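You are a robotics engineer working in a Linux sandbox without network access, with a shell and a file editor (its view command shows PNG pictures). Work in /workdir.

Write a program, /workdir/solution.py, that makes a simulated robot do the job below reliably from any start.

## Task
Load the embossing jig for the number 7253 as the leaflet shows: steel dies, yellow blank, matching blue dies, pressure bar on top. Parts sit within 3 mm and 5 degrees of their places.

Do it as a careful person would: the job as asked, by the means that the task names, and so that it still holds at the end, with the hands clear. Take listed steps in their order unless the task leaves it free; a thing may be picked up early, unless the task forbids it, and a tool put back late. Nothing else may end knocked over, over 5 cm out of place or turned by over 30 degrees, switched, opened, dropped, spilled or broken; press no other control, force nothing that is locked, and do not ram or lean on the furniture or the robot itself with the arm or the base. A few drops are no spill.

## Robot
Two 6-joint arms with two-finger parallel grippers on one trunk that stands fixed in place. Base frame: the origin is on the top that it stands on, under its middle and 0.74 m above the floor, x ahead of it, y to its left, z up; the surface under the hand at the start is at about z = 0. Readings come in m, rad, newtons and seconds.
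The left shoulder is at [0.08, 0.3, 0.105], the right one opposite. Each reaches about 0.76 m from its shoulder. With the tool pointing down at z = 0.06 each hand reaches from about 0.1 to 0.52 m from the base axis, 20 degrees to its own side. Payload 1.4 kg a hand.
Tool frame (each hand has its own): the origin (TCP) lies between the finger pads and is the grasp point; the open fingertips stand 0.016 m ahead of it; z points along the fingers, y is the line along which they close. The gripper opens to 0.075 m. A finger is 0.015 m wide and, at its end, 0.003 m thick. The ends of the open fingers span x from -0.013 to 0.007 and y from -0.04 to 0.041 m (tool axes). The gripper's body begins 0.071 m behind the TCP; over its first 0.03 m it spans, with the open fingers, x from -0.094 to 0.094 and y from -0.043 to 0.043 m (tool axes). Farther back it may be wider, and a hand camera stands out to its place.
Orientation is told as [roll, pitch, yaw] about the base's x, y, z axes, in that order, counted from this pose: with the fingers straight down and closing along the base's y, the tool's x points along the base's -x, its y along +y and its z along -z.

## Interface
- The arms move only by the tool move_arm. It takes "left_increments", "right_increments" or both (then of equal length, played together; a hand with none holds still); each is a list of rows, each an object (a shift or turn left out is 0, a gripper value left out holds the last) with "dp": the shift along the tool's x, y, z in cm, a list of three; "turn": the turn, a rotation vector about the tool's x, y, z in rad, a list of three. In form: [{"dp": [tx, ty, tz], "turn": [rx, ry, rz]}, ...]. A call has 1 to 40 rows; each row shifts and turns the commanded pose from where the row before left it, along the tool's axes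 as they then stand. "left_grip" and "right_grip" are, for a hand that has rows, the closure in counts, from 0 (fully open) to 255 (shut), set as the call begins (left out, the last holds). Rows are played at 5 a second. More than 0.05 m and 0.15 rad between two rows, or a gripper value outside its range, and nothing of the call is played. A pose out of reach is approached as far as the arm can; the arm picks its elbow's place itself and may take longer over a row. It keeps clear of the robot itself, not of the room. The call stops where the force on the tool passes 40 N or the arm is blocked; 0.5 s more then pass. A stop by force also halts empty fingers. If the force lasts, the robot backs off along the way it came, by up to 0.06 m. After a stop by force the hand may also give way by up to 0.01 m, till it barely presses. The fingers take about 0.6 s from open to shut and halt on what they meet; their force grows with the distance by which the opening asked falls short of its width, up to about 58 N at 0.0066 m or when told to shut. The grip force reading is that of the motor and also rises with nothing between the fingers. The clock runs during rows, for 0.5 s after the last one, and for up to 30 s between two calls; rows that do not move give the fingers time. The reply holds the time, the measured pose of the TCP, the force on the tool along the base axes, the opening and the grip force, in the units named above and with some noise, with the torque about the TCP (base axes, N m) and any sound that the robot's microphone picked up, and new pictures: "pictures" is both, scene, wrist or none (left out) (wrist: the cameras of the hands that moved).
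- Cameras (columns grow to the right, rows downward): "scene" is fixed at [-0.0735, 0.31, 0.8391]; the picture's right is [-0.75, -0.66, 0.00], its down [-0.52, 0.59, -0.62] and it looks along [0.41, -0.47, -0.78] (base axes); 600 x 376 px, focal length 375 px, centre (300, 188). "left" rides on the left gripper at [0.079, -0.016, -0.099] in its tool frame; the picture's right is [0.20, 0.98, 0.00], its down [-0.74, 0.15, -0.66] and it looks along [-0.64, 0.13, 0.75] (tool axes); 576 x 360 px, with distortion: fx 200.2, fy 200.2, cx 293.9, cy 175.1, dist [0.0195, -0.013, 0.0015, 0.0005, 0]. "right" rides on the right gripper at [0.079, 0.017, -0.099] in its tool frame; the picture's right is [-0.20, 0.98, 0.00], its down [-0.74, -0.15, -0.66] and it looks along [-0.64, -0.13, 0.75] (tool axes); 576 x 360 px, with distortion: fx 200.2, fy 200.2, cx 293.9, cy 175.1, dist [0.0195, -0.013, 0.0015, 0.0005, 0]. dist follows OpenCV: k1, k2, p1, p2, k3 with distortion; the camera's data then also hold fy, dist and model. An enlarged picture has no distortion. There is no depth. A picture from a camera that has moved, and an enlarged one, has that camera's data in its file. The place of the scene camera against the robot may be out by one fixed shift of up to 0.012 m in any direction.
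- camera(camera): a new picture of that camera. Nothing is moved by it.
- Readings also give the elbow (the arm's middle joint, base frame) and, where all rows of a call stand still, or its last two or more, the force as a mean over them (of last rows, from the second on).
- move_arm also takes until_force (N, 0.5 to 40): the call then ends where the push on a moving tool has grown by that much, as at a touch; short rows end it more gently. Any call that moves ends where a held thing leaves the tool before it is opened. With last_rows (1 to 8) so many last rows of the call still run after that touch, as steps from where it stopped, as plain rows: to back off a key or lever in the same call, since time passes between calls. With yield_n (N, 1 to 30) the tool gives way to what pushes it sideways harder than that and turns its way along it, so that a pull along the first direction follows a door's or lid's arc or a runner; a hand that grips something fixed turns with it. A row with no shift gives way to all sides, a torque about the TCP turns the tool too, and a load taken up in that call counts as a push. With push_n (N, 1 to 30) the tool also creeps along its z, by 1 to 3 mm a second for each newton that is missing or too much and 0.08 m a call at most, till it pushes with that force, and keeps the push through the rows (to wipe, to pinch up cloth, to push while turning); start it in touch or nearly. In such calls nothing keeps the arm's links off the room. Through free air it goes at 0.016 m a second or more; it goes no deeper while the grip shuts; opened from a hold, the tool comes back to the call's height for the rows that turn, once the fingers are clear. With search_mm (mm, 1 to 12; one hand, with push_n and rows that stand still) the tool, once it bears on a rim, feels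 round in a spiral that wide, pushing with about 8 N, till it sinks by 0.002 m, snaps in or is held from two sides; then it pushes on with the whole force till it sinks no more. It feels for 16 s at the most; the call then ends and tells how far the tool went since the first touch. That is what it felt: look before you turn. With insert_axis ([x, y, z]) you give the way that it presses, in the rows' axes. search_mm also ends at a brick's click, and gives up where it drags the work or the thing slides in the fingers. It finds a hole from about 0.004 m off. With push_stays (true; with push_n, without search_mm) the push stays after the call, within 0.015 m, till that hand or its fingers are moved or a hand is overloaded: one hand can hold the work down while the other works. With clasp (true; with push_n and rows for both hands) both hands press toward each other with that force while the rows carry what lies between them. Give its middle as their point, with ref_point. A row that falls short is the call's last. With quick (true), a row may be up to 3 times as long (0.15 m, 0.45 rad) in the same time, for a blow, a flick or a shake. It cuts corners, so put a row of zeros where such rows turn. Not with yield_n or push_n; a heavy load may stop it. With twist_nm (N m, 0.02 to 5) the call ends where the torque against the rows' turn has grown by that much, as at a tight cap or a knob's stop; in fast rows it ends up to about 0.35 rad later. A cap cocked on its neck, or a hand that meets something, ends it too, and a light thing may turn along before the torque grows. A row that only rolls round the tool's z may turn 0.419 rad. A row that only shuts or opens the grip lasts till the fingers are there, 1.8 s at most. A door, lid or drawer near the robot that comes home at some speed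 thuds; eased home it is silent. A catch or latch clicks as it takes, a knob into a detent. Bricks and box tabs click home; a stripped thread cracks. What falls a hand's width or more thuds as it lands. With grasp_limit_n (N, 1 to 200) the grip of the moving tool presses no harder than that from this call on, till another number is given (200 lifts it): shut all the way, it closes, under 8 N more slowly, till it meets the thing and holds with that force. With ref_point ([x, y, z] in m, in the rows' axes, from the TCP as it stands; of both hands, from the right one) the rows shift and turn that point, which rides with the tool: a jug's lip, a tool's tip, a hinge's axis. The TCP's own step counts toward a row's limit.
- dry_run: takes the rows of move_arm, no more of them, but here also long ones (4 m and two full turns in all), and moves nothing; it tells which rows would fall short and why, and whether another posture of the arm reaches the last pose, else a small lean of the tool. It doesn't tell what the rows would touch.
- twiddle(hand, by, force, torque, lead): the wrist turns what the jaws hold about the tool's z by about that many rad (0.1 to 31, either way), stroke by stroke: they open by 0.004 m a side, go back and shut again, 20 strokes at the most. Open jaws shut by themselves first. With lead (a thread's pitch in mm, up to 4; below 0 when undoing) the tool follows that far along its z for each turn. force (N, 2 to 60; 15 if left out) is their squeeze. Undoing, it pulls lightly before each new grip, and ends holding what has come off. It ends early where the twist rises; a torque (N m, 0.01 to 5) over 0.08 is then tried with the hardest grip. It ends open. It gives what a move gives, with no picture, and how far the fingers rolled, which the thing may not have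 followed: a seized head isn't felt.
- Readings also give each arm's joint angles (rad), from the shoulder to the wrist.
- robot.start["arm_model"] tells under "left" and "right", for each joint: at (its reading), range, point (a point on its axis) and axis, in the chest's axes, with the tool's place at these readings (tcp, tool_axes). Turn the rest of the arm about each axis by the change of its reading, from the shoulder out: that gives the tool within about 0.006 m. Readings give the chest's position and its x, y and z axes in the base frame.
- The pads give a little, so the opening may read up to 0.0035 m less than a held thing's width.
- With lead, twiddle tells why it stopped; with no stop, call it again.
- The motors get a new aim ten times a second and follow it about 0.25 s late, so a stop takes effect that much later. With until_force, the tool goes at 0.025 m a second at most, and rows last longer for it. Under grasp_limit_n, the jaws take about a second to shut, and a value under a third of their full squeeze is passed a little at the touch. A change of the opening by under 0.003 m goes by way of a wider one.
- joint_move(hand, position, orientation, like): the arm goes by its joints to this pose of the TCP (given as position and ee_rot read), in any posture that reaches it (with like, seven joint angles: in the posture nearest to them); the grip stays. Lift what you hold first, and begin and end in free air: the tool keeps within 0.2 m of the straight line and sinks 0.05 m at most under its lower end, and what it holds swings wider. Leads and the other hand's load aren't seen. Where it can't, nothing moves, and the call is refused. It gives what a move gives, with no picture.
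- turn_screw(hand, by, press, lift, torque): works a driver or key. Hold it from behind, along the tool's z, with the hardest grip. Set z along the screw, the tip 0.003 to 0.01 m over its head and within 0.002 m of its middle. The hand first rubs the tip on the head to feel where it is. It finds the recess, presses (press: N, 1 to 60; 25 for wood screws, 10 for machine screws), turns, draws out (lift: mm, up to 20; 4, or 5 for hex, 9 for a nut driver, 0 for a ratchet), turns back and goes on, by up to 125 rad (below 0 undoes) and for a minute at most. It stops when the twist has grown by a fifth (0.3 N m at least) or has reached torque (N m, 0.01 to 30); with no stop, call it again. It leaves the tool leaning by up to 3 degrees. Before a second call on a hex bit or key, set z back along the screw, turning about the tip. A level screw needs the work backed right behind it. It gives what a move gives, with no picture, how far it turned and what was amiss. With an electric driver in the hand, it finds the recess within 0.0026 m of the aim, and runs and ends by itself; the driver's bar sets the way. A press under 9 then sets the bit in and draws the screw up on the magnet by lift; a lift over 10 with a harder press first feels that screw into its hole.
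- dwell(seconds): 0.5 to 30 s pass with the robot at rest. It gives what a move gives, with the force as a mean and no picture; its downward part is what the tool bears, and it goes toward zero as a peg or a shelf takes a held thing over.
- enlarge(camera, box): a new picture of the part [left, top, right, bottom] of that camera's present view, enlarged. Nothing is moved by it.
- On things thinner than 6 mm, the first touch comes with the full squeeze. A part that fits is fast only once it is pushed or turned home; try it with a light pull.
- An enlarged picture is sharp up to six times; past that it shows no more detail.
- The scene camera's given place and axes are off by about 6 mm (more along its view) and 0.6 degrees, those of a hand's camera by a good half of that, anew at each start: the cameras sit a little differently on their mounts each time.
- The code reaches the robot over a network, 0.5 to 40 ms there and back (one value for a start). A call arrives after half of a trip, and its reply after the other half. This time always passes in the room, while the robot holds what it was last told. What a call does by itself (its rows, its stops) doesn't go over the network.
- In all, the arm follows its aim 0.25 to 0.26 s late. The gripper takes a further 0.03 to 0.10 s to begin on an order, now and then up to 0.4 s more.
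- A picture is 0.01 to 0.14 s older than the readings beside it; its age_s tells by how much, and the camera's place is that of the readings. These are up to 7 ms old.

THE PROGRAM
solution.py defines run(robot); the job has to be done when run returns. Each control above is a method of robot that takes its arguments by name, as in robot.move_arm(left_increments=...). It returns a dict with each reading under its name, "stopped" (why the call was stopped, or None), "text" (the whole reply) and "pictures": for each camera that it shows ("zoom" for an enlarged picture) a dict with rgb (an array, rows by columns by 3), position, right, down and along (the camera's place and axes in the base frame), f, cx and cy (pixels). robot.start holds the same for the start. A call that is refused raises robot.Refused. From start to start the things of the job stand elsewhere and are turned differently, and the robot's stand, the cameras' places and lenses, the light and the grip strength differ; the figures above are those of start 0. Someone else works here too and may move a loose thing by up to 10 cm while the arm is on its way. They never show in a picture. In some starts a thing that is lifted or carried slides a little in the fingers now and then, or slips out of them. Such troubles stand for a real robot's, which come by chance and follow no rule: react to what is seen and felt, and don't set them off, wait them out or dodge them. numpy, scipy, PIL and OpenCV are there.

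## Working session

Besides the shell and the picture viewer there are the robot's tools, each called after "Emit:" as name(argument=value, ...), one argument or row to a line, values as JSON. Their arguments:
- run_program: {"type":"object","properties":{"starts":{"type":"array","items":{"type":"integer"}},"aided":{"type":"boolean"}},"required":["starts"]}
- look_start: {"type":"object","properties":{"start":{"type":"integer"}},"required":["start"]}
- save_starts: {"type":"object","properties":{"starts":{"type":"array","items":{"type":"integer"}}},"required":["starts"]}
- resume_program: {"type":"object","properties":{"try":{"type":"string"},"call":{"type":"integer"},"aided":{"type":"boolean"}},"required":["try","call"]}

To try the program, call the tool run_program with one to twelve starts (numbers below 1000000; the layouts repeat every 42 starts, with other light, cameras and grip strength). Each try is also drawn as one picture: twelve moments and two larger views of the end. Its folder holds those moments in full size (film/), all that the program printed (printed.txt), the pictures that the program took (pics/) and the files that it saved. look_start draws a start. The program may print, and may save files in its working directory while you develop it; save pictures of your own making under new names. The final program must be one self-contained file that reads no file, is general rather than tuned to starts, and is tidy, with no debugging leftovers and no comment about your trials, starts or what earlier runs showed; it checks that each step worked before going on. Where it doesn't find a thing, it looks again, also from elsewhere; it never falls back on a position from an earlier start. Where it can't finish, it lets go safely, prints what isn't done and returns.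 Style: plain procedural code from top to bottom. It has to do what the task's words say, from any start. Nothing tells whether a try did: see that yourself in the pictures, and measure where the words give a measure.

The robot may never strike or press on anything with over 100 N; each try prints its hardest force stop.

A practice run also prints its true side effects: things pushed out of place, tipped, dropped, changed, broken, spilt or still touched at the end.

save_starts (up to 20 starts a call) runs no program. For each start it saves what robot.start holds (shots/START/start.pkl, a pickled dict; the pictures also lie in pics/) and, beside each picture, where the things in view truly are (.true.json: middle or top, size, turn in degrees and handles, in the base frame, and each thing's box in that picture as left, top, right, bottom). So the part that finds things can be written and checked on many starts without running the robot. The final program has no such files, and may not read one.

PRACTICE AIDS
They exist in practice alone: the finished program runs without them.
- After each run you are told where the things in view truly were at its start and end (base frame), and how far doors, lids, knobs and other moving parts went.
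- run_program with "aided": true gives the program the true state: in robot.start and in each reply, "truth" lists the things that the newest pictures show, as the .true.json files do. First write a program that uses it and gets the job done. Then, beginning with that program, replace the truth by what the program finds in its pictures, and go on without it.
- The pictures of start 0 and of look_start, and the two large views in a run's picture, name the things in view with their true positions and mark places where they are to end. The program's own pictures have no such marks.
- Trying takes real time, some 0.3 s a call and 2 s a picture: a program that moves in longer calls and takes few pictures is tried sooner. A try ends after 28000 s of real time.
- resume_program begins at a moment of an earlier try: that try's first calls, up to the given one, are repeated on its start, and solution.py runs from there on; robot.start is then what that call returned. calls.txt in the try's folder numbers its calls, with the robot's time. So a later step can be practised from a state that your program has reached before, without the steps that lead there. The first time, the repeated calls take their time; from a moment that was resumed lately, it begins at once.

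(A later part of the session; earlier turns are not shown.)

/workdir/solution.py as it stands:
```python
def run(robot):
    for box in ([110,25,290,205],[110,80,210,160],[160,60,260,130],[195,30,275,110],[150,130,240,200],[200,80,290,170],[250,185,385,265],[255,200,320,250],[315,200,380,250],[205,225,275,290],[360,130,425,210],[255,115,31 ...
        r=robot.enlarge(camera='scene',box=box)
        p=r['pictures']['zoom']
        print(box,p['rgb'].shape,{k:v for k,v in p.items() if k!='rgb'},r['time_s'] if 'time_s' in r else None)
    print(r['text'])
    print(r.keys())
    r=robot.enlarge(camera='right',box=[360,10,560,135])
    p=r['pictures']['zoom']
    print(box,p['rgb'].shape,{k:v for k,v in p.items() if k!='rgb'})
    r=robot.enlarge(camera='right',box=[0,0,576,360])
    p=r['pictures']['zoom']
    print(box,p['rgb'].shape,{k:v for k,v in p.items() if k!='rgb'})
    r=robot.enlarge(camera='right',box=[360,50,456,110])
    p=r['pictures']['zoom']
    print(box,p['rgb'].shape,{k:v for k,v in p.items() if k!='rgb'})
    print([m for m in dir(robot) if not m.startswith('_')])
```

```bash
cd /workdir; cat > dev/kin.py <<'E'
import numpy as np, cv2, pickle, time
from scipy.spatial.transform import Rotation as Rot
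np.set_printoptions(precision=4,suppress=True,linewidth=170)
DOWN=np.diag([-1.,1,-1])
def rot(v): return cv2.Rodrigues(np.asarray(v,float).reshape(3,1))[0]
def rvec(R): return Rot.from_matrix(R).as_rotvec()
def rx(a): return rot([a,0,0])
def ry(a): return rot([0,a,0])
def rz(a): return rot([0,0,a])
def pose(R=np.eye(3),p=(0,0,0)):
    T=np.eye(4);T[:3,:3]=R;T[:3,3]=p;return T
def inv(T): return pose(T[:3,:3].T,-T[:3,:3].T@T[:3,3])
def read_pose(r,h): return pose(Rot.from_euler('xyz',r[h+'_ee_rot']).as_matrix()@DOWN,r[h+'_position'])
def cam_pose(p):
    R=np.array([p['right'],p['down'],p['along']],float).T
    u,_,v=np.linalg.svd(R); return pose(u@v,p['position'])
BASE={'left':np.array([0.06,0.3,0.105]),'right':np.array([0.06,-0.3,0.105])}
L1=0.264;L2=np.hypot(.245,.06);A2=np.arctan2(.06,.245);L3=0.074;TOOL=np.array([0.044,0,0.1663])
LIM=np.array([[-2.58,2.58],[-1.536,2.059],[0.035,3.054],[-1.536,1.536],[-1.535,1.535],[-2.059,2.059]])
def ik(h,T):
    R=T[:3,:3];W=T[:3,3]-R@TOOL-BASE[h]
    a=np.arctan2(W[1],W[0]);M=rz(-a)@R@DOWN
    # M = Ry(p) Rx(s) Rz(t)
    s=-np.arcsin(np.clip(M[1,2],-1,1));p=np.arctan2(M[0,2],M[2,2]);t=np.arctan2(M[1,0],M[1,1])
    r=np.hypot(W[0],W[1])-0.02+L3*np.sin(p);z=W[2]+L3*np.cos(p)
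    d=np.hypot(r,z);c=(d*d-L1*L1-L2*L2)/(2*L1*L2)
    if abs(c)>1: return None
    e=np.arccos(c);q2=np.arctan2(r,z)-np.arctan2(L2*np.sin(e),L1+L2*c);q3=e+A2
    return np.array([a,q2,q3,np.pi+p-q2-q3,s,t])
def reach_margin(h,T):
    q=ik(h,T)
    if q is None: return -1
    return min((q-LIM[:,0]).min(),(LIM[:,1]-q).min(),q[2]-A2-0.15)
def rows_between(A,B,step=0.04,turn=0.13,n=None):
    v=rvec(A[:3,:3].T@B[:3,:3]);d=B[:3,3]-A[:3,3]
    if n is None: n=max(1,int(np.ceil(max(np.linalg.norm(d)/step,np.linalg.norm(v)/turn))))
    rows=[]
    for i in range(n):
        R=A[:3,:3]@rot(v*i/n)
        rows.append({'dp':(100*R.T@d/n).tolist(),'turn':(v/n).tolist()})
    return rows
def tool_down(x,y,z,yaw=0,pitch=0): return pose(rz(yaw)@ry(pitch)@DOWN,[x,y,z])
E
python3 - <<'E'
import sys;sys.path.insert(0,'dev')
from kin import *
for s in [0,17]:
  d=pickle.load(open(f'shots/{s}/start.pkl','rb'))
  for h in ['left','right']: print(ik(h,read_pose(d,h)),d[h+'_joint angles'])
for z in [0.01,0.05,0.08,0.12,0.16,0.2,0.25]:
  for pitch in [0,10,20,30,45]:
    o=[]
    for yaw in [0,60,90,110]:
        ok=[r for r in np.arange(0.0,0.8,0.005) if reach_margin('left',pose(ry(-np.radians(pitch))@rz(np.radians(yaw))@DOWN,[0.06+r,0.3,z]))>0.03]
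        o.append((round(min(ok),3).item(),round(max(ok),3).item()) if ok else None)
    print(z,pitch,o)
E
cat > dev/e1.py <<'E'
def run(robot):
    h='right'
    r=robot.start;C=read_pose(r,h);log=[]
    def go(T,still=0,**k):
        nonlocal C,r
        rows=rows_between(C,T)+[{}]*still
        t0=time.time()
        r=robot.move_arm(**{h+'_increments':rows},**k)
        C=T.copy();M=read_pose(r,h)
        print('t',r['time_s'],'cmd',T[:3,3],'err mm',1000*(M[:3,3]-T[:3,3]),'deg',np.degrees(rvec(M[:3,:3]@T[:3,:3].T)),'F',r[h+'_contact_force'],r['stopped'],round(time.time()-t0,2))
    go(C,2);print(r['text'])
    go(tool_down(0.3,-0.3,0.12))
    go(C,2);go(C,5)
    T=tool_down(0.3,-0.15,0.11,0.6)
    go(T);go(T);go(T,3)
    for ax in range(3):
        for d in [1,1,1,1,1,1,-1,-1,-1,-1,-1,-1,-1,-1,0.5,0.5,0.5,0.5,3,-3]:
            T=C.copy();T[ax,3]+=d/1000;go(T)
        print()
    for ax in range(3):
        for d in [1,1,1,-1,-1,-1]:
            T=C.copy();T[:3,:3]=rot(np.eye(3)[ax]*d*0.01)@T[:3,:3];go(T)
        print()
    print(robot.dry_run(right_increments=[{'dp':[-30,0,0]}])['text'])
    print(robot.dwell(seconds=1)['text'])
    t0=time.time();r=robot.camera(camera='right');print(time.time()-t0,r.keys(),r['text'])
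E
cat dev/kin.py dev/e1.py > solution.py
```

```text
[-0.0095  0.4348  1.2842  1.4295 -0.0071  0.0115] [0.009, 0.435, 0.0, 1.285, 1.429, 1.564, 0.01]
[-0.9363  0.0495  1.7816  1.3118 -0.0052  0.9363] [-0.935, 0.049, 0.0, 1.782, 1.312, 1.578, -0.935]
[ 1.0238  0.0295  1.7911  1.3154  0.0117 -1.0208] [-1.025, 0.03, 0.0, 1.791, 1.316, 1.581, -1.021]
[ 0.0091  0.0704  1.7457  1.3354  0.0071 -0.0111] [0.009, 0.072, 0.0, 1.745, 1.335, 1.564, 0.012]
0.01 0 [(0.0, 0.465), (0.0, 0.485), (0.0, 0.51), (0.0, 0.525)]
0.01 10 [(0.0, 0.51), (0.0, 0.53), (0.0, 0.55), (0.0, 0.565)]
0.01 20 [(0.02, 0.55), (0.0, 0.575), (0.0, 0.595), (0.01, 0.61)]
0.01 30 [(0.065, 0.595), (0.01, 0.615), (0.02, 0.635), (0.035, 0.65)]
0.01 45 [(0.135, 0.66), (0.05, 0.675), (0.055, 0.695), (0.07, 0.705)]
0.05 0 [(0.005, 0.445), (0.005, 0.465), (0.015, 0.485), (0.035, 0.5)]
0.05 10 [(0.015, 0.495), (0.02, 0.515), (0.03, 0.54), (0.0, 0.555)]
0.05 20 [(0.025, 0.54), (0.045, 0.56), (0.055, 0.585), (0.01, 0.6)]
0.05 30 [(0.05, 0.585), (0.065, 0.605), (0.075, 0.625), (0.085, 0.64)]
0.05 45 [(0.115, 0.65), (0.1, 0.67), (0.1, 0.685), (0.07, 0.7)]
0.08 0 [(0.025, 0.425), (0.035, 0.445), (0.055, 0.465), (0.07, 0.48)]
0.08 10 [(0.03, 0.48), (0.04, 0.505), (0.055, 0.525), (0.07, 0.54)]
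0.08 20 [(0.035, 0.525), (0.055, 0.55), (0.07, 0.57), (0.085, 0.59)]
0.08 30 [(0.05, 0.57), (0.075, 0.595), (0.09, 0.615), (0.1, 0.63)]
0.08 45 [(0.095, 0.64), (0.105, 0.66), (0.115, 0.68), (0.125, 0.695)]
0.12 0 [(0.07, 0.38), (0.085, 0.4), (0.105, 0.42), (0.12, 0.435)]
0.12 10 [(0.06, 0.45), (0.07, 0.475), (0.09, 0.5), (0.1, 0.515)]
0.12 20 [(0.05, 0.505), (0.075, 0.53), (0.09, 0.55), (0.1, 0.57)]
0.12 30 [(0.05, 0.55), (0.085, 0.575), (0.1, 0.6), (0.115, 0.615)]
0.12 45 [(0.09, 0.625), (0.11, 0.645), (0.125, 0.665), (0.135, 0.68)]
0.16 0 [(0.145, 0.305), (0.165, 0.325), (0.185, 0.345), (0.2, 0.36)]
0.16 10 [(0.1, 0.41), (0.115, 0.435), (0.13, 0.46), (0.145, 0.48)]
0.16 20 [(0.08, 0.48), (0.095, 0.505), (0.11, 0.53), (0.12, 0.545)]
0.16 30 [(0.065, 0.525), (0.095, 0.55), (0.115, 0.575), (0.125, 0.595)]
0.16 45 [(0.09, 0.6), (0.12, 0.625), (0.13, 0.65), (0.14, 0.665)]
0.2 0 [None, None, None, None]
0.2 10 [(0.18, 0.33), (0.19, 0.36), (0.2, 0.39), (0.21, 0.41)]
0.2 20 [(0.12, 0.435), (0.135, 0.465), (0.145, 0.495), (0.155, 0.515)]
0.2 30 [(0.09, 0.5), (0.115, 0.525), (0.13, 0.55), (0.14, 0.57)]
0.2 45 [(0.09, 0.575), (0.125, 0.6), (0.14, 0.625), (0.145, 0.645)]
0.25 0 [None, None, None, None]
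0.25 10 [None, None, None, None]
0.25 20 [(0.235, 0.325), (0.225, 0.37), (0.225, 0.415), (0.225, 0.44)]
0.25 30 [(0.14, 0.45), (0.155, 0.48), (0.165, 0.51), (0.17, 0.53)]
0.25 45 [(0.09, 0.535), (0.135, 0.565), (0.15, 0.59), (0.155, 0.61)]
```

Emit:
run_program(
  starts=[0],
)

```text
start 0: the program ran to its end; ended at 66 s after 88 calls; force stops 0; side effects: none; picture: runs/005_start0/film.png
truly, at the start (base frame, m): embossing jig middle [0.249, -0.104, 0.036], turned -140.0 degrees; plate blank middle [0.518, 0.061, 0.019], turned -85.0 degrees; pressure bar middle [0.486, -0.231, 0.007], turned 119.0 degrees; steel die middle [0.383, 0.083, 0.008], turned -63.0 degrees; steel die middle [0.26, 0.234, 0.008], turned -21.0 degrees; steel die middle [0.173, 0.172, 0.008], turned 118.0 degrees; steel die middle [0.291, 0.092, 0.008], turned -133.0 degrees; nylon die middle [0.187, -0.326, 0.007], turned 47.0 degrees; nylon die middle [0.515, -0.419, 0.007], turned 105.0 degrees; nylon die middle [0.298, -0.462, 0.007], turned 147.0 degrees; nylon die middle [0.194, -0.415, 0.007], turned 76.0 degrees; reflective tape roll middle [0.61, 0.33, 0.013], turned -180.0 degrees; wooden batten middle [0.518, 0.061, 0.009], turned -85.0 degrees; reflective tape roll middle [0.62, 0.45, 0.013], turned -180.0 degrees; printing screen middle [0.405, 0.59, 0.01], turned -87.0 degrees; reflective tape roll middle [0.71, 0.28, 0.013], turned 180.0 degrees
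truly, at the end (base frame, m): embossing jig middle [0.249, -0.104, 0.036], turned -140.0 degrees; plate blank middle [0.518, 0.061, 0.019], turned -85.0 degrees; pressure bar middle [0.486, -0.231, 0.007], turned 119.0 degrees; steel die middle [0.383, 0.083, 0.008], turned -63.0 degrees; steel die middle [0.26, 0.234, 0.008], turned -21.0 degrees; steel die middle [0.173, 0.172, 0.008], turned 118.0 degrees; steel die middle [0.291, 0.092, 0.008], turned -133.0 degrees; nylon die middle [0.187, -0.326, 0.007], turned 47.0 degrees; nylon die middle [0.515, -0.419, 0.007], turned 105.0 degrees; nylon die middle [0.298, -0.462, 0.007], turned 147.0 degrees; nylon die middle [0.194, -0.415, 0.007], turned 76.0 degrees; reflective tape roll middle [0.61, 0.33, 0.013], turned -180.0 degrees; wooden batten middle [0.518, 0.061, 0.009], turned -85.0 degrees; reflective tape roll middle [0.62, 0.45, 0.013], turned -180.0 degrees; printing screen middle [0.405, 0.59, 0.01], turned -87.0 degrees; reflective tape roll middle [0.71, 0.28, 0.013], turned 180.0 degrees
5  0.11] err mm [-0.8  0.  -0.2] deg [0.4604 0.0373 0.0008] F [-0.4, -0.5, -0.5] None 0.45

t 56.9 cmd [ 0.3  -0.15  0.11] err mm [-1.9 -0.1  0. ] deg [ 0.3609 -0.1872 -0.0023] F [-2.2, -1.3, -1.4] None 0.47
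t 57.6 cmd [ 0.3  -0.15  0.11] err mm [-1.8 -0.4 -0.2] deg [ 0.1346 -0.4291  0.0536] F [-2.4, 0.1, -1.7] None 1.06
t 58.3 cmd [ 0.3  -0.15  0.11] err mm [-1.2 -0.8 -0.3] deg [ 0.2063 -0.3975 -0.0682] F [-1.9, -0.6, -0.7] None 0.62
t 59.0 cmd [ 0.3  -0.15  0.11] err mm [-1.  -0.4  0.1] deg [ 0.1444  0.0635 -0.0652] F [-0.8, -1.0, -0.1] None 0.67
t 59.7 cmd [ 0.3  -0.15  0.11] err mm [0.  0.5 0.1] deg [0.0519 0.3653 0.1106] F [0.7, 0.2, -0.6] None 0.65
t 60.4 cmd [ 0.3  -0.15  0.11] err mm [ 0.3  0.7 -0.3] deg [0.0392 0.6521 0.1128] F [1.6, 1.0, 0.6] None 0.63

t 61.1 cmd [ 0.3  -0.15  0.11] err mm [-0.2  0.2 -1.4] deg [-0.0918  0.634  -0.2879] F [0.7, 0.4, 0.4] None 0.63
t 61.9 cmd [ 0.3  -0.15  0.11] err mm [-0.3  0.1 -1.5] deg [-0.0972  0.6332 -0.4598] F [1.1, 0.6, 0.1] None 0.63
t 62.6 cmd [ 0.3  -0.15  0.11] err mm [-0.4  0.2 -1.5] deg [-0.1953  0.5654 -0.6884] F [1.2, 0.3, 0.0] None 0.62
t 63.3 cmd [ 0.3  -0.15  0.11] err mm [-0.4  0.  -1.5] deg [-0.1649  0.7264 -0.2309] F [0.7, 0.4, 1.2] None 1.01
t 64.0 cmd [ 0.3  -0.15  0.11] err mm [-0.4  0.1 -1.5] deg [-0.3003  0.629   0.0566] F [0.0, -0.2, 0.3] None 0.58
t 64.7 cmd [ 0.3  -0.15  0.11] err mm [-0.2 -0.2 -1.5] deg [-0.2015  0.6962  0.3997] F [0.7, 0.9, 1.0] None 0.57

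right hand would fall short: row 1 (row 1: joint 4 at its end (1 is at the shoulder); short by 0.179 m and 0.0 rad; no clear posture reaches the last pose from here)
time_s: 66.2
left_position: [0.3968, 0.2949, 0.1277]
left_ee_rot: [-0.007, 0.007, 0.002]
left_contact_force: [-0.8, -0.1, 0.2]
left_mean force: [-0.03, -0.19, 0.15]
left_ft_torque: [-0.01, 0.04, 0.02]
left_gripper_width: 0.075
left_grip_force: 0.1
left_joint angles: [0.009, 0.435, 0.0, 1.283, 1.429, 1.564, 0.01]
left_elbow: [0.1906, 0.2982, 0.3419]
right_position: [0.2997, -0.1503, 0.1085]
right_ee_rot: [0.004, 0.012, 0.607]
right_contact_force: [0.9, 0.5, 0.4]
right_mean force: [0.98, 0.47, 0.51]
right_ft_torque: [-0.01, 0.04, 0.02]
right_gripper_width: 0.0748
right_grip_force: 0.0
right_joint angles: [0.564, 0.22, 0.0, 1.649, 1.285, 1.569, -0.044]
right_elbow: [0.1266, -0.2577, 0.3637]
chest position: [-0.0002, -0.0001, 0.105]
chest axes: [[1.0, 0.0, 0.0], [0.0, 1.0, 0.0], [0.0, 0.0, 1.0]]
1.2638206481933594 dict_keys(['stopped', 'text', 'taken', 'pictures']) taken
```

```bash
cd /workdir; cat runs/005_start0/printed.txt | sed -n '1,110p' | cut -c1-170
```

```text
t 1.1 cmd [ 0.1842 -0.53    0.1235] err mm [0.1 0.1 0. ] deg [0. 0. 0.] F [0.3, 0.3, -0.8] None 0.76
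time_s: 1.1
left_position: [0.3967, 0.2948, 0.1276]
left_ee_rot: [-0.007, 0.007, 0.002]
left_contact_force: [0.8, 0.3, -0.8]
left_mean force: [-0.2, 0.02, -0.22]
left_ft_torque: [0.0, -0.03, -0.03]
left_gripper_width: 0.075
left_grip_force: 0.0
left_joint angles: [0.01, 0.435, 0.0, 1.285, 1.429, 1.564, 0.01]
left_elbow: [0.1906, 0.2982, 0.3419]
right_position: [0.1843, -0.5299, 0.1235]
right_ee_rot: [-0.002, 0.005, 0.0]
right_contact_force: [0.3, 0.3, -0.8]
right_mean force: [-0.05, -0.15, -0.13]
right_ft_torque: [-0.02, 0.02, 0.02]
right_gripper_width: 0.0748
right_grip_force: 0.1
right_joint angles: [-0.935, 0.049, 0.0, 1.782, 1.312, 1.578, -0.935]
right_elbow: [0.0816, -0.3241, 0.3718]
right joints allow a turn about the tool's z of: [3.142, -1.047]
chest position: [-0.0002, -0.0001, 0.105]
chest axes: [[1.0, 0.0, 0.0], [0.0, 1.0, 0.0], [0.0, 0.0, 1.0]]
t 3.0 cmd [ 0.3  -0.3   0.12] err mm [-4.9 -0.3 -1.7] deg [ 0.1151  0.5155 -0.1151] F [-0.1, 0.1, -0.2] None 1.25
t 4.2 cmd [ 0.3  -0.3   0.12] err mm [-4.5  0.4 -1.9] deg [ 0.1146  0.5157 -0.0005] F [-1.1, 0.4, -0.3] None 0.8
t 5.9 cmd [ 0.3  -0.3   0.12] err mm [-4.4  0.4 -1.9] deg [ 0.1146  0.5157 -0.0005] F [-1.1, 0.3, 0.2] None 1.21
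t 7.4 cmd [ 0.3  -0.15  0.11] err mm [ 0.2 -1.5 -0.9] deg [ 0.2541  0.0333 -0.6873] F [-1.5, -1.0, -1.2] None 1.65
t 8.1 cmd [ 0.3  -0.15  0.11] err mm [ 0.  -1.2 -0.9] deg [ 0.3015  0.0657 -0.5727] F [-1.7, -1.0, -1.3] None 0.5
t 9.4 cmd [ 0.3  -0.15  0.11] err mm [ 0.  -1.1 -0.9] deg [ 0.3015  0.0657 -0.5727] F [-1.7, -1.2, -1.4] None 0.74
t 10.1 cmd [ 0.301 -0.15   0.11 ] err mm [-0.3 -1.  -1.2] deg [ 0.2372  0.1607 -0.5157] F [-1.4, -0.6, -1.2] None 0.55
t 10.8 cmd [ 0.302 -0.15   0.11 ] err mm [-0.3 -0.7 -1. ] deg [ 0.237   0.1609 -0.4011] F [-1.8, -0.7, -0.3] None 0.48
t 11.5 cmd [ 0.303 -0.15   0.11 ] err mm [-1.2 -0.9 -0.4] deg [ 0.237   0.1609 -0.4011] F [-0.9, -0.8, -0.4] None 0.46
t 12.2 cmd [ 0.304 -0.15   0.11 ] err mm [-1.3 -0.4  0.1] deg [ 0.2368  0.1612 -0.2865] F [-1.1, -0.3, -1.0] None 1.04
t 12.9 cmd [ 0.305 -0.15   0.11 ] err mm [-0.9  0.   0.1] deg [ 0.3013  0.0664 -0.2862] F [-2.0, -0.4, -0.2] None 0.62
t 13.6 cmd [ 0.306 -0.15   0.11 ] err mm [-1.9  0.1  0.1] deg [ 0.3013  0.0664 -0.2862] F [-2.1, -2.0, -0.5] None 0.71
t 14.3 cmd [ 0.305 -0.15   0.11 ] err mm [-0.9  0.3  0.2] deg [ 0.3013  0.0664 -0.2862] F [-0.8, -0.1, -0.5] None 0.43
t 15.1 cmd [ 0.304 -0.15   0.11 ] err mm [0.2 0.4 0.1] deg [ 0.3013  0.0664 -0.2862] F [-0.8, 0.0, -1.0] None 0.44
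t 15.8 cmd [ 0.303 -0.15   0.11 ] err mm [1.1 0.7 0.3] deg [ 0.3012  0.0667 -0.1716] F [0.1, -0.1, 0.3] None 0.68
t 16.5 cmd [ 0.302 -0.15   0.11 ] err mm [1.9 0.9 0.3] deg [ 0.3335  0.0194 -0.1715] F [0.2, 0.5, 0.2] None 0.68
t 17.2 cmd [ 0.301 -0.15   0.11 ] err mm [ 2.1  0.7 -0.4] deg [ 0.2367  0.1614 -0.1719] F [0.7, 0.8, -0.3] None 0.54
t 17.9 cmd [ 0.3  -0.15  0.11] err mm [ 2.4  0.2 -0.7] deg [ 0.1398  0.3034 -0.1723] F [1.1, 0.9, 0.1] None 1.06
t 18.6 cmd [ 0.299 -0.15   0.11 ] err mm [ 3.  0. -1.] deg [ 0.0753  0.3981 -0.1726] F [2.1, 0.7, 0.8] None 0.56
t 19.3 cmd [ 0.298 -0.15   0.11 ] err mm [ 2.5  0.4 -1.6] deg [-0.0226  0.5401  0.0561] F [1.5, 0.8, 0.8] None 0.54
t 20.0 cmd [ 0.2985 -0.15    0.11  ] err mm [ 1.9  0.4 -1.6] deg [-0.0226  0.5401  0.0561] F [1.4, 1.0, 0.2] None 0.46
t 20.7 cmd [ 0.299 -0.15   0.11 ] err mm [ 1.1 -0.1 -2. ] deg [-0.0874  0.6346  0.0559] F [1.2, -0.6, 1.0] None 0.47
t 21.4 cmd [ 0.2995 -0.15    0.11  ] err mm [ 0.6  0.  -2. ] deg [-0.0874  0.6346  0.0559] F [1.0, 0.8, -0.5] None 0.43
t 22.1 cmd [ 0.3  -0.15  0.11] err mm [ 0.3 -0.3 -2.2] deg [-0.0874  0.6346  0.0559] F [0.5, 0.1, -0.2] None 0.47
t 22.9 cmd [ 0.303 -0.15   0.11 ] err mm [-1.7 -0.6 -1.4] deg [ 0.0102  0.4928 -0.0583] F [-2.2, -0.9, 0.3] None 0.58
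t 23.6 cmd [ 0.3  -0.15  0.11] err mm [ 1.4  0.3 -1.1] deg [ 0.0749  0.3982 -0.058 ] F [0.8, 0.3, 1.1] None 1.09

t 24.3 cmd [ 0.3   -0.149  0.11 ] err mm [ 1.1 -0.3 -1.2] deg [ 0.01    0.4928 -0.001 ] F [0.5, 0.3, 0.2] None 0.57
t 25.0 cmd [ 0.3   -0.148  0.11 ] err mm [ 0.6 -1.  -1.4] deg [ 0.01    0.4928 -0.001 ] F [0.7, 1.1, 0.8] None 0.44
t 25.7 cmd [ 0.3   -0.147  0.11 ] err mm [ 0.4 -1.3 -1.4] deg [0.0095 0.4928 0.1136] F [-0.9, 0.1, 0.1] None 0.66
t 26.4 cmd [ 0.3   -0.146  0.11 ] err mm [-0.2 -1.7 -1.4] deg [0.0095 0.4928 0.1136] F [-0.6, -1.5, -1.1] None 0.44
t 27.1 cmd [ 0.3   -0.145  0.11 ] err mm [-0.7 -1.9 -1.3] deg [0.0095 0.4928 0.1136] F [-0.2, -1.7, -1.0] None 0.51
t 27.8 cmd [ 0.3   -0.144  0.11 ] err mm [-0.4 -1.4 -0.7] deg [0.1067 0.351  0.114 ] F [-1.2, 0.0, -1.7] None 0.43
t 28.5 cmd [ 0.3   -0.145  0.11 ] err mm [-0.4 -0.7 -0.5] deg [0.1067 0.351  0.114 ] F [-1.4, -1.3, -1.0] None 0.44
t 29.2 cmd [ 0.3   -0.146  0.11 ] err mm [-0.1 -0.3 -0.3] deg [ 0.107   0.3509 -0.0006] F [-0.9, 0.4, -0.4] None 1.04
t 29.9 cmd [ 0.3   -0.147  0.11 ] err mm [ 0.3  0.3 -0.3] deg [ 0.1395  0.3036 -0.0577] F [-1.5, 0.0, 0.2] None 0.61
t 30.7 cmd [ 0.3   -0.148  0.11 ] err mm [ 0.4  1.3 -0.4] deg [ 0.2042  0.2089 -0.0574] F [0.7, -0.2, -0.1] None 0.47
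t 31.4 cmd [ 0.3   -0.149  0.11 ] err mm [ 0.4  2.1 -0.3] deg [ 0.2042  0.2089 -0.0574] F [0.1, 0.0, 0.1] None 0.45
t 32.1 cmd [ 0.3  -0.15  0.11] err mm [ 0.6  2.4 -0.5] deg [ 0.1395  0.3036 -0.0577] F [1.3, 0.5, 1.0] None 0.45
t 32.8 cmd [ 0.3   -0.151  0.11 ] err mm [ 0.8  2.4 -0.5] deg [ 0.0749  0.3982 -0.058 ] F [0.3, 0.8, 0.2] None 0.63
t 33.5 cmd [ 0.3   -0.152  0.11 ] err mm [ 0.9  3.5 -0.7] deg [ 0.0749  0.3982 -0.058 ] F [0.7, 0.8, 0.0] None 0.64
t 34.2 cmd [ 0.3    -0.1515  0.11  ] err mm [-0.4  2.6 -1.6] deg [-0.0544  0.5874 -0.0586] F [0.7, 2.3, 0.1] None 0.54
t 34.9 cmd [ 0.3   -0.151  0.11 ] err mm [-0.4  2.  -1.6] deg [-0.0544  0.5874 -0.0586] F [0.8, 1.5, 0.8] None 1.04
t 35.6 cmd [ 0.3    -0.1505  0.11  ] err mm [-0.9  1.6 -1.7] deg [-0.0868  0.6347 -0.0587] F [-1.7, -0.4, -1.5] None 0.55
t 36.3 cmd [ 0.3  -0.15  0.11] err mm [-0.6  1.1 -1.6] deg [-0.0868  0.6347 -0.0587] F [0.3, 0.7, 0.5] None 0.61
t 37.0 cmd [ 0.3   -0.147  0.11 ] err mm [-1.3 -0.7 -1.9] deg [-0.1201  0.6818  0.113 ] F [-0.3, -0.9, -0.3] None 0.43
t 37.7 cmd [ 0.3  -0.15  0.11] err mm [-0.4  1.2 -1.4] deg [-0.0541  0.5874 -0.1159] F [0.9, 1.5, 0.4] None 0.43

t 38.5 cmd [ 0.3   -0.15   0.111] err mm [-0.7  0.9 -2.3] deg [-0.0861  0.6348 -0.1733] F [-0.1, 1.0, -0.5] None 0.46
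t 39.1 cmd [ 0.3   -0.15   0.112] err mm [-1.1  0.8 -3.4] deg [-0.2161  0.8239 -0.0593] F [-0.5, 0.6, -0.6] None 0.57
t 39.9 cmd [ 0.3   -0.15   0.113] err mm [-1.1  0.7 -3.3] deg [-0.2161  0.8239 -0.0593] F [-0.5, -0.4, -0.7] None 0.66
t 40.6 cmd [ 0.3   -0.15   0.114] err mm [-0.9  0.8 -3.1] deg [-0.1511  0.7294 -0.1163] F [-0.9, 0.3, -0.9] None 1.12
t 41.3 cmd [ 0.3   -0.15   0.115] err mm [-1.7  0.4 -3.5] deg [-0.2807  0.9185 -0.0596] F [-0.7, 0.3, -1.2] None 0.7
t 42.0 cmd [ 0.3   -0.15   0.116] err mm [-1.6  0.4 -4.5] deg [-0.2807  0.9185 -0.0596] F [-1.0, -0.2, -0.5] None 0.69
t 42.7 cmd [ 0.3   -0.15   0.115] err mm [-1.4  0.6 -3.6] deg [-0.2161  0.8239 -0.0593] F [0.3, 0.0, -0.1] None 0.46
t 43.4 cmd [ 0.3   -0.15   0.114] err mm [-1.4  0.6 -2.5] deg [-0.2161  0.8239 -0.0593] F [-1.2, -0.4, 0.1] None 0.52
t 44.1 cmd [ 0.3   -0.15   0.113] err mm [-1.2  0.7 -1.6] deg [-0.2161  0.8239 -0.0593] F [-0.5, 0.5, 0.2] None 0.56
t 44.8 cmd [ 0.3   -0.15   0.112] err mm [-0.9  0.7 -0.6] deg [-0.1514  0.7293 -0.059 ] F [-0.8, -0.2, 0.3] None 0.6
t 45.5 cmd [ 0.3   -0.15   0.111] err mm [-0.5  0.8  0.4] deg [-0.1184  0.6821 -0.1735] F [1.4, 1.6, 0.9] None 0.61
t 46.2 cmd [ 0.3  -0.15  0.11] err mm [-0.5  1.   0.6] deg [-0.1184  0.6821 -0.1735] F [0.5, 0.7, 0.7] None 1.03
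t 46.9 cmd [ 0.3   -0.15   0.109] err mm [-0.7  0.9  0.4] deg [-0.1191  0.682  -0.0589] F [0.7, 1.2, -0.4] None 0.57
t 47.6 cmd [ 0.3   -0.15   0.108] err mm [-0.7  1.4  0.8] deg [-0.1191  0.682  -0.0589] F [0.8, 0.5, 0.3] None 0.46
t 48.4 cmd [ 0.3    -0.15    0.1085] err mm [-0.8  1.4  0.3] deg [-0.1191  0.682  -0.0589] F [0.6, 1.0, 1.3] None 0.62
t 49.1 cmd [ 0.3   -0.15   0.109] err mm [-0.6  1.1 -0.2] deg [-0.1191  0.682  -0.0589] F [0.2, 1.0, 0.7] None 0.65
t 49.8 cmd [ 0.3    -0.15    0.1095] err mm [-0.7  0.7 -0.7] deg [-0.1191  0.682  -0.0589] F [0.8, 0.2, 1.0] None 0.65
t 50.5 cmd [ 0.3  -0.15  0.11] err mm [-0.6  0.6 -1.1] deg [-0.1184  0.6821 -0.1735] F [0.8, 1.5, 0.4] None 0.54
t 51.2 cmd [ 0.3   -0.15   0.113] err mm [-1.5  0.5 -3.6] deg [-0.2161  0.8239 -0.0593] F [-0.5, 0.1, -1.1] None 0.53
t 51.9 cmd [ 0.3  -0.15  0.11] err mm [-0.9  0.5 -0.6] deg [-0.1507  0.7294 -0.1736] F [0.8, -0.6, 0.0] None 0.88

t 52.6 cmd [ 0.3  -0.15  0.11] err mm [-0.2  1.  -1.1] deg [-0.4977  0.3989 -0.1706] F [1.6, 0.0, -0.1] None 0.44
t 53.3 cmd [ 0.3  -0.15  0.11] err mm [-0.2  1.6 -0.1] deg [-0.608   0.2298 -0.169 ] F [1.7, 2.0, -0.2] None 0.44
t 54.0 cmd [ 0.3  -0.15  0.11] err mm [-1.1  1.5 -0.2] deg [-0.7353  0.1884 -0.2805] F [0.6, 0.9, 0.9] None 0.45
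t 54.7 cmd [ 0.3  -0.15  0.11] err mm [-0.8  0.5 -0.2] deg [-0.2274  0.2813 -0.0522] F [1.1, 1.8, -0.2] None 0.45
t 55.5 cmd [ 0.3  -0.15  0.11] err mm [-0.9  0.1 -0.2] deg [ 0.0767  0.1667 -0.0552] F [-0.2, -0.8, -0.6] None 0.74
t 56.2 cmd [ 0.3  -0.15  0.11] err mm [-0.8  0.  -0.2] deg [0.4604 0.0373 0.0008] F [-0.4, -0.5, -0.5] None 0.45

t 56.9 cmd [ 0.3  -0.15  0.11] err mm [-1.9 -0.1  0. ] deg [ 0.3609 -0.1872 -0.0023] F [-2.2, -1.3, -1.4] None 0.47
t 57.6 cmd [ 0.3  -0.15  0.11] err mm [-1.8 -0.4 -0.2] deg [ 0.1346 -0.4291  0.0536] F [-2.4, 0.1, -1.7] None 1.06
t 58.3 cmd [ 0.3  -0.15  0.11] err mm [-1.2 -0.8 -0.3] deg [ 0.2063 -0.3975 -0.0682] F [-1.9, -0.6, -0.7] None 0.62
t 59.0 cmd [ 0.3  -0.15  0.11] err mm [-1.  -0.4  0.1] deg [ 0.1444  0.0635 -0.0652] F [-0.8, -1.0, -0.1] None 0.67
t 59.7 cmd [ 0.3  -0.15  0.11] err mm [0.  0.5 0.1] deg [0.0519 0.3653 0.1106] F [0.7, 0.2, -0.6] None 0.65
t 60.4 cmd [ 0.3  -0.15  0.11] err mm [ 0.3  0.7 -0.3] deg [0.0392 0.6521 0.1128] F [1.6, 1.0, 0.6] None 0.63

t 61.1 cmd [ 0.3  -0.15  0.11] err mm [-0.2  0.2 -1.4] deg [-0.0918  0.634  -0.2879] F [0.7, 0.4, 0.4] None 0.63
t 61.9 cmd [ 0.3  -0.15  0.11] err mm [-0.3  0.1 -1.5] deg [-0.0972  0.6332 -0.4598] F [1.1, 0.6, 0.1] None 0.63
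t 62.6 cmd [ 0.3  -0.15  0.11] err mm [-0.4  0.2 -1.5] deg [-0.1953  0.5654 -0.6884] F [1.2, 0.3, 0.0] None 0.62
t 63.3 cmd [ 0.3  -0.15  0.11] err mm [-0.4  0.  -1.5] deg [-0.1649  0.7264 -0.2309] F [0.7, 0.4, 1.2] None 1.01
```

```bash
cd /workdir; cat > dev/e2.py <<'E'
def project(p,X):
    T=cam_pose(p);c=(np.asarray(X)-T[:3,3])@T[:3,:3]
    return np.c_[p['f']*c[:,0]/c[:,2]+p['cx'],p['f']*c[:,1]/c[:,2]+p['cy']],c[:,2]
def run(robot):
    T0=time.time()
    r=robot.start;C={h:read_pose(r,h) for h in BASE};log=[]
    home={h:C[h].copy() for h in BASE}
    CAM={h:inv(C[h])@cam_pose(r['pictures'][h]) for h in BASE}
    jig=[t for t in r['truth'] if 'jig' in t['name']][0] if isinstance(r['truth'],list) else None
    print(type(r['truth']),str(r['truth'])[:300])
    J=pose(rz(np.radians(jig['yaw'])),[*jig['centre'][:2],0])
    rng=np.random.default_rng(1)
    def go(h,T,**k):
        nonlocal r
        r=robot.move_arm(**{h+'_increments':rows_between(C[h],T)+[{}]},**k);C[h]=T.copy()
    for h in BASE:
        n=0
        while n<14:
            yaw=rng.uniform(-2.5,2.5);z=rng.uniform(0.11,0.17)
            R=rot([rng.uniform(-.3,.3),rng.uniform(-.3,.3),0])@rz(yaw)@DOWN
            aim=J[:3,3]+[rng.uniform(-.06,.06),rng.uniform(-.06,.06),0]
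            d=R@np.array([-0.3,0,1]);c=aim-d/abs(d[2])*(z+0.1)
            T=pose(R,c-R@CAM[h][:3,3])
            if reach_margin(h,T)<0.08 or T[2,3]<0.115 or T[0,3]>0.4 or T[0,3]<0.2: continue
            ok=True
            v=rvec(C[h][:3,:3].T@R)
            for s in np.linspace(0,1,20):
                if reach_margin(h,pose(C[h][:3,:3]@rot(v*s),C[h][:3,3]*(1-s)+T[:3,3]*s))<0.02: ok=False
            if not ok: continue
            go(h,T);n+=1
            p=dict(robot.start['pictures'][h]);Tc=read_pose(r,h)@CAM[h]
            p.update(position=Tc[:3,3],right=Tc[:3,0],down=Tc[:3,1],along=Tc[:3,2])
            X=np.array([[x,y,zz] for x in(-.15,.15) for y in (-.06,.06) for zz in (0,.07)])@J[:3,:3].T+J[:3,3]
            uv,_=project(p,X);lo=np.clip(uv.min(0),0,[576,360]);hi=np.clip(uv.max(0),0,[576,280])
            z=robot.enlarge(camera=h,box=[int(lo[0]),int(lo[1]),int(hi[0]),int(hi[1])])['pictures']['zoom']
            log.append(dict(h=h,cmd=T,r={k:v for k,v in r.items() if k not in('pictures',)},pic=z,J=J))
        go(h,home[h])
    pickle.dump(log,open('log.pkl','wb'))
    print('real',time.time()-T0,T0%10000)
E
cat dev/kin.py dev/e2.py > solution.py
```

```text
(no output)
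```

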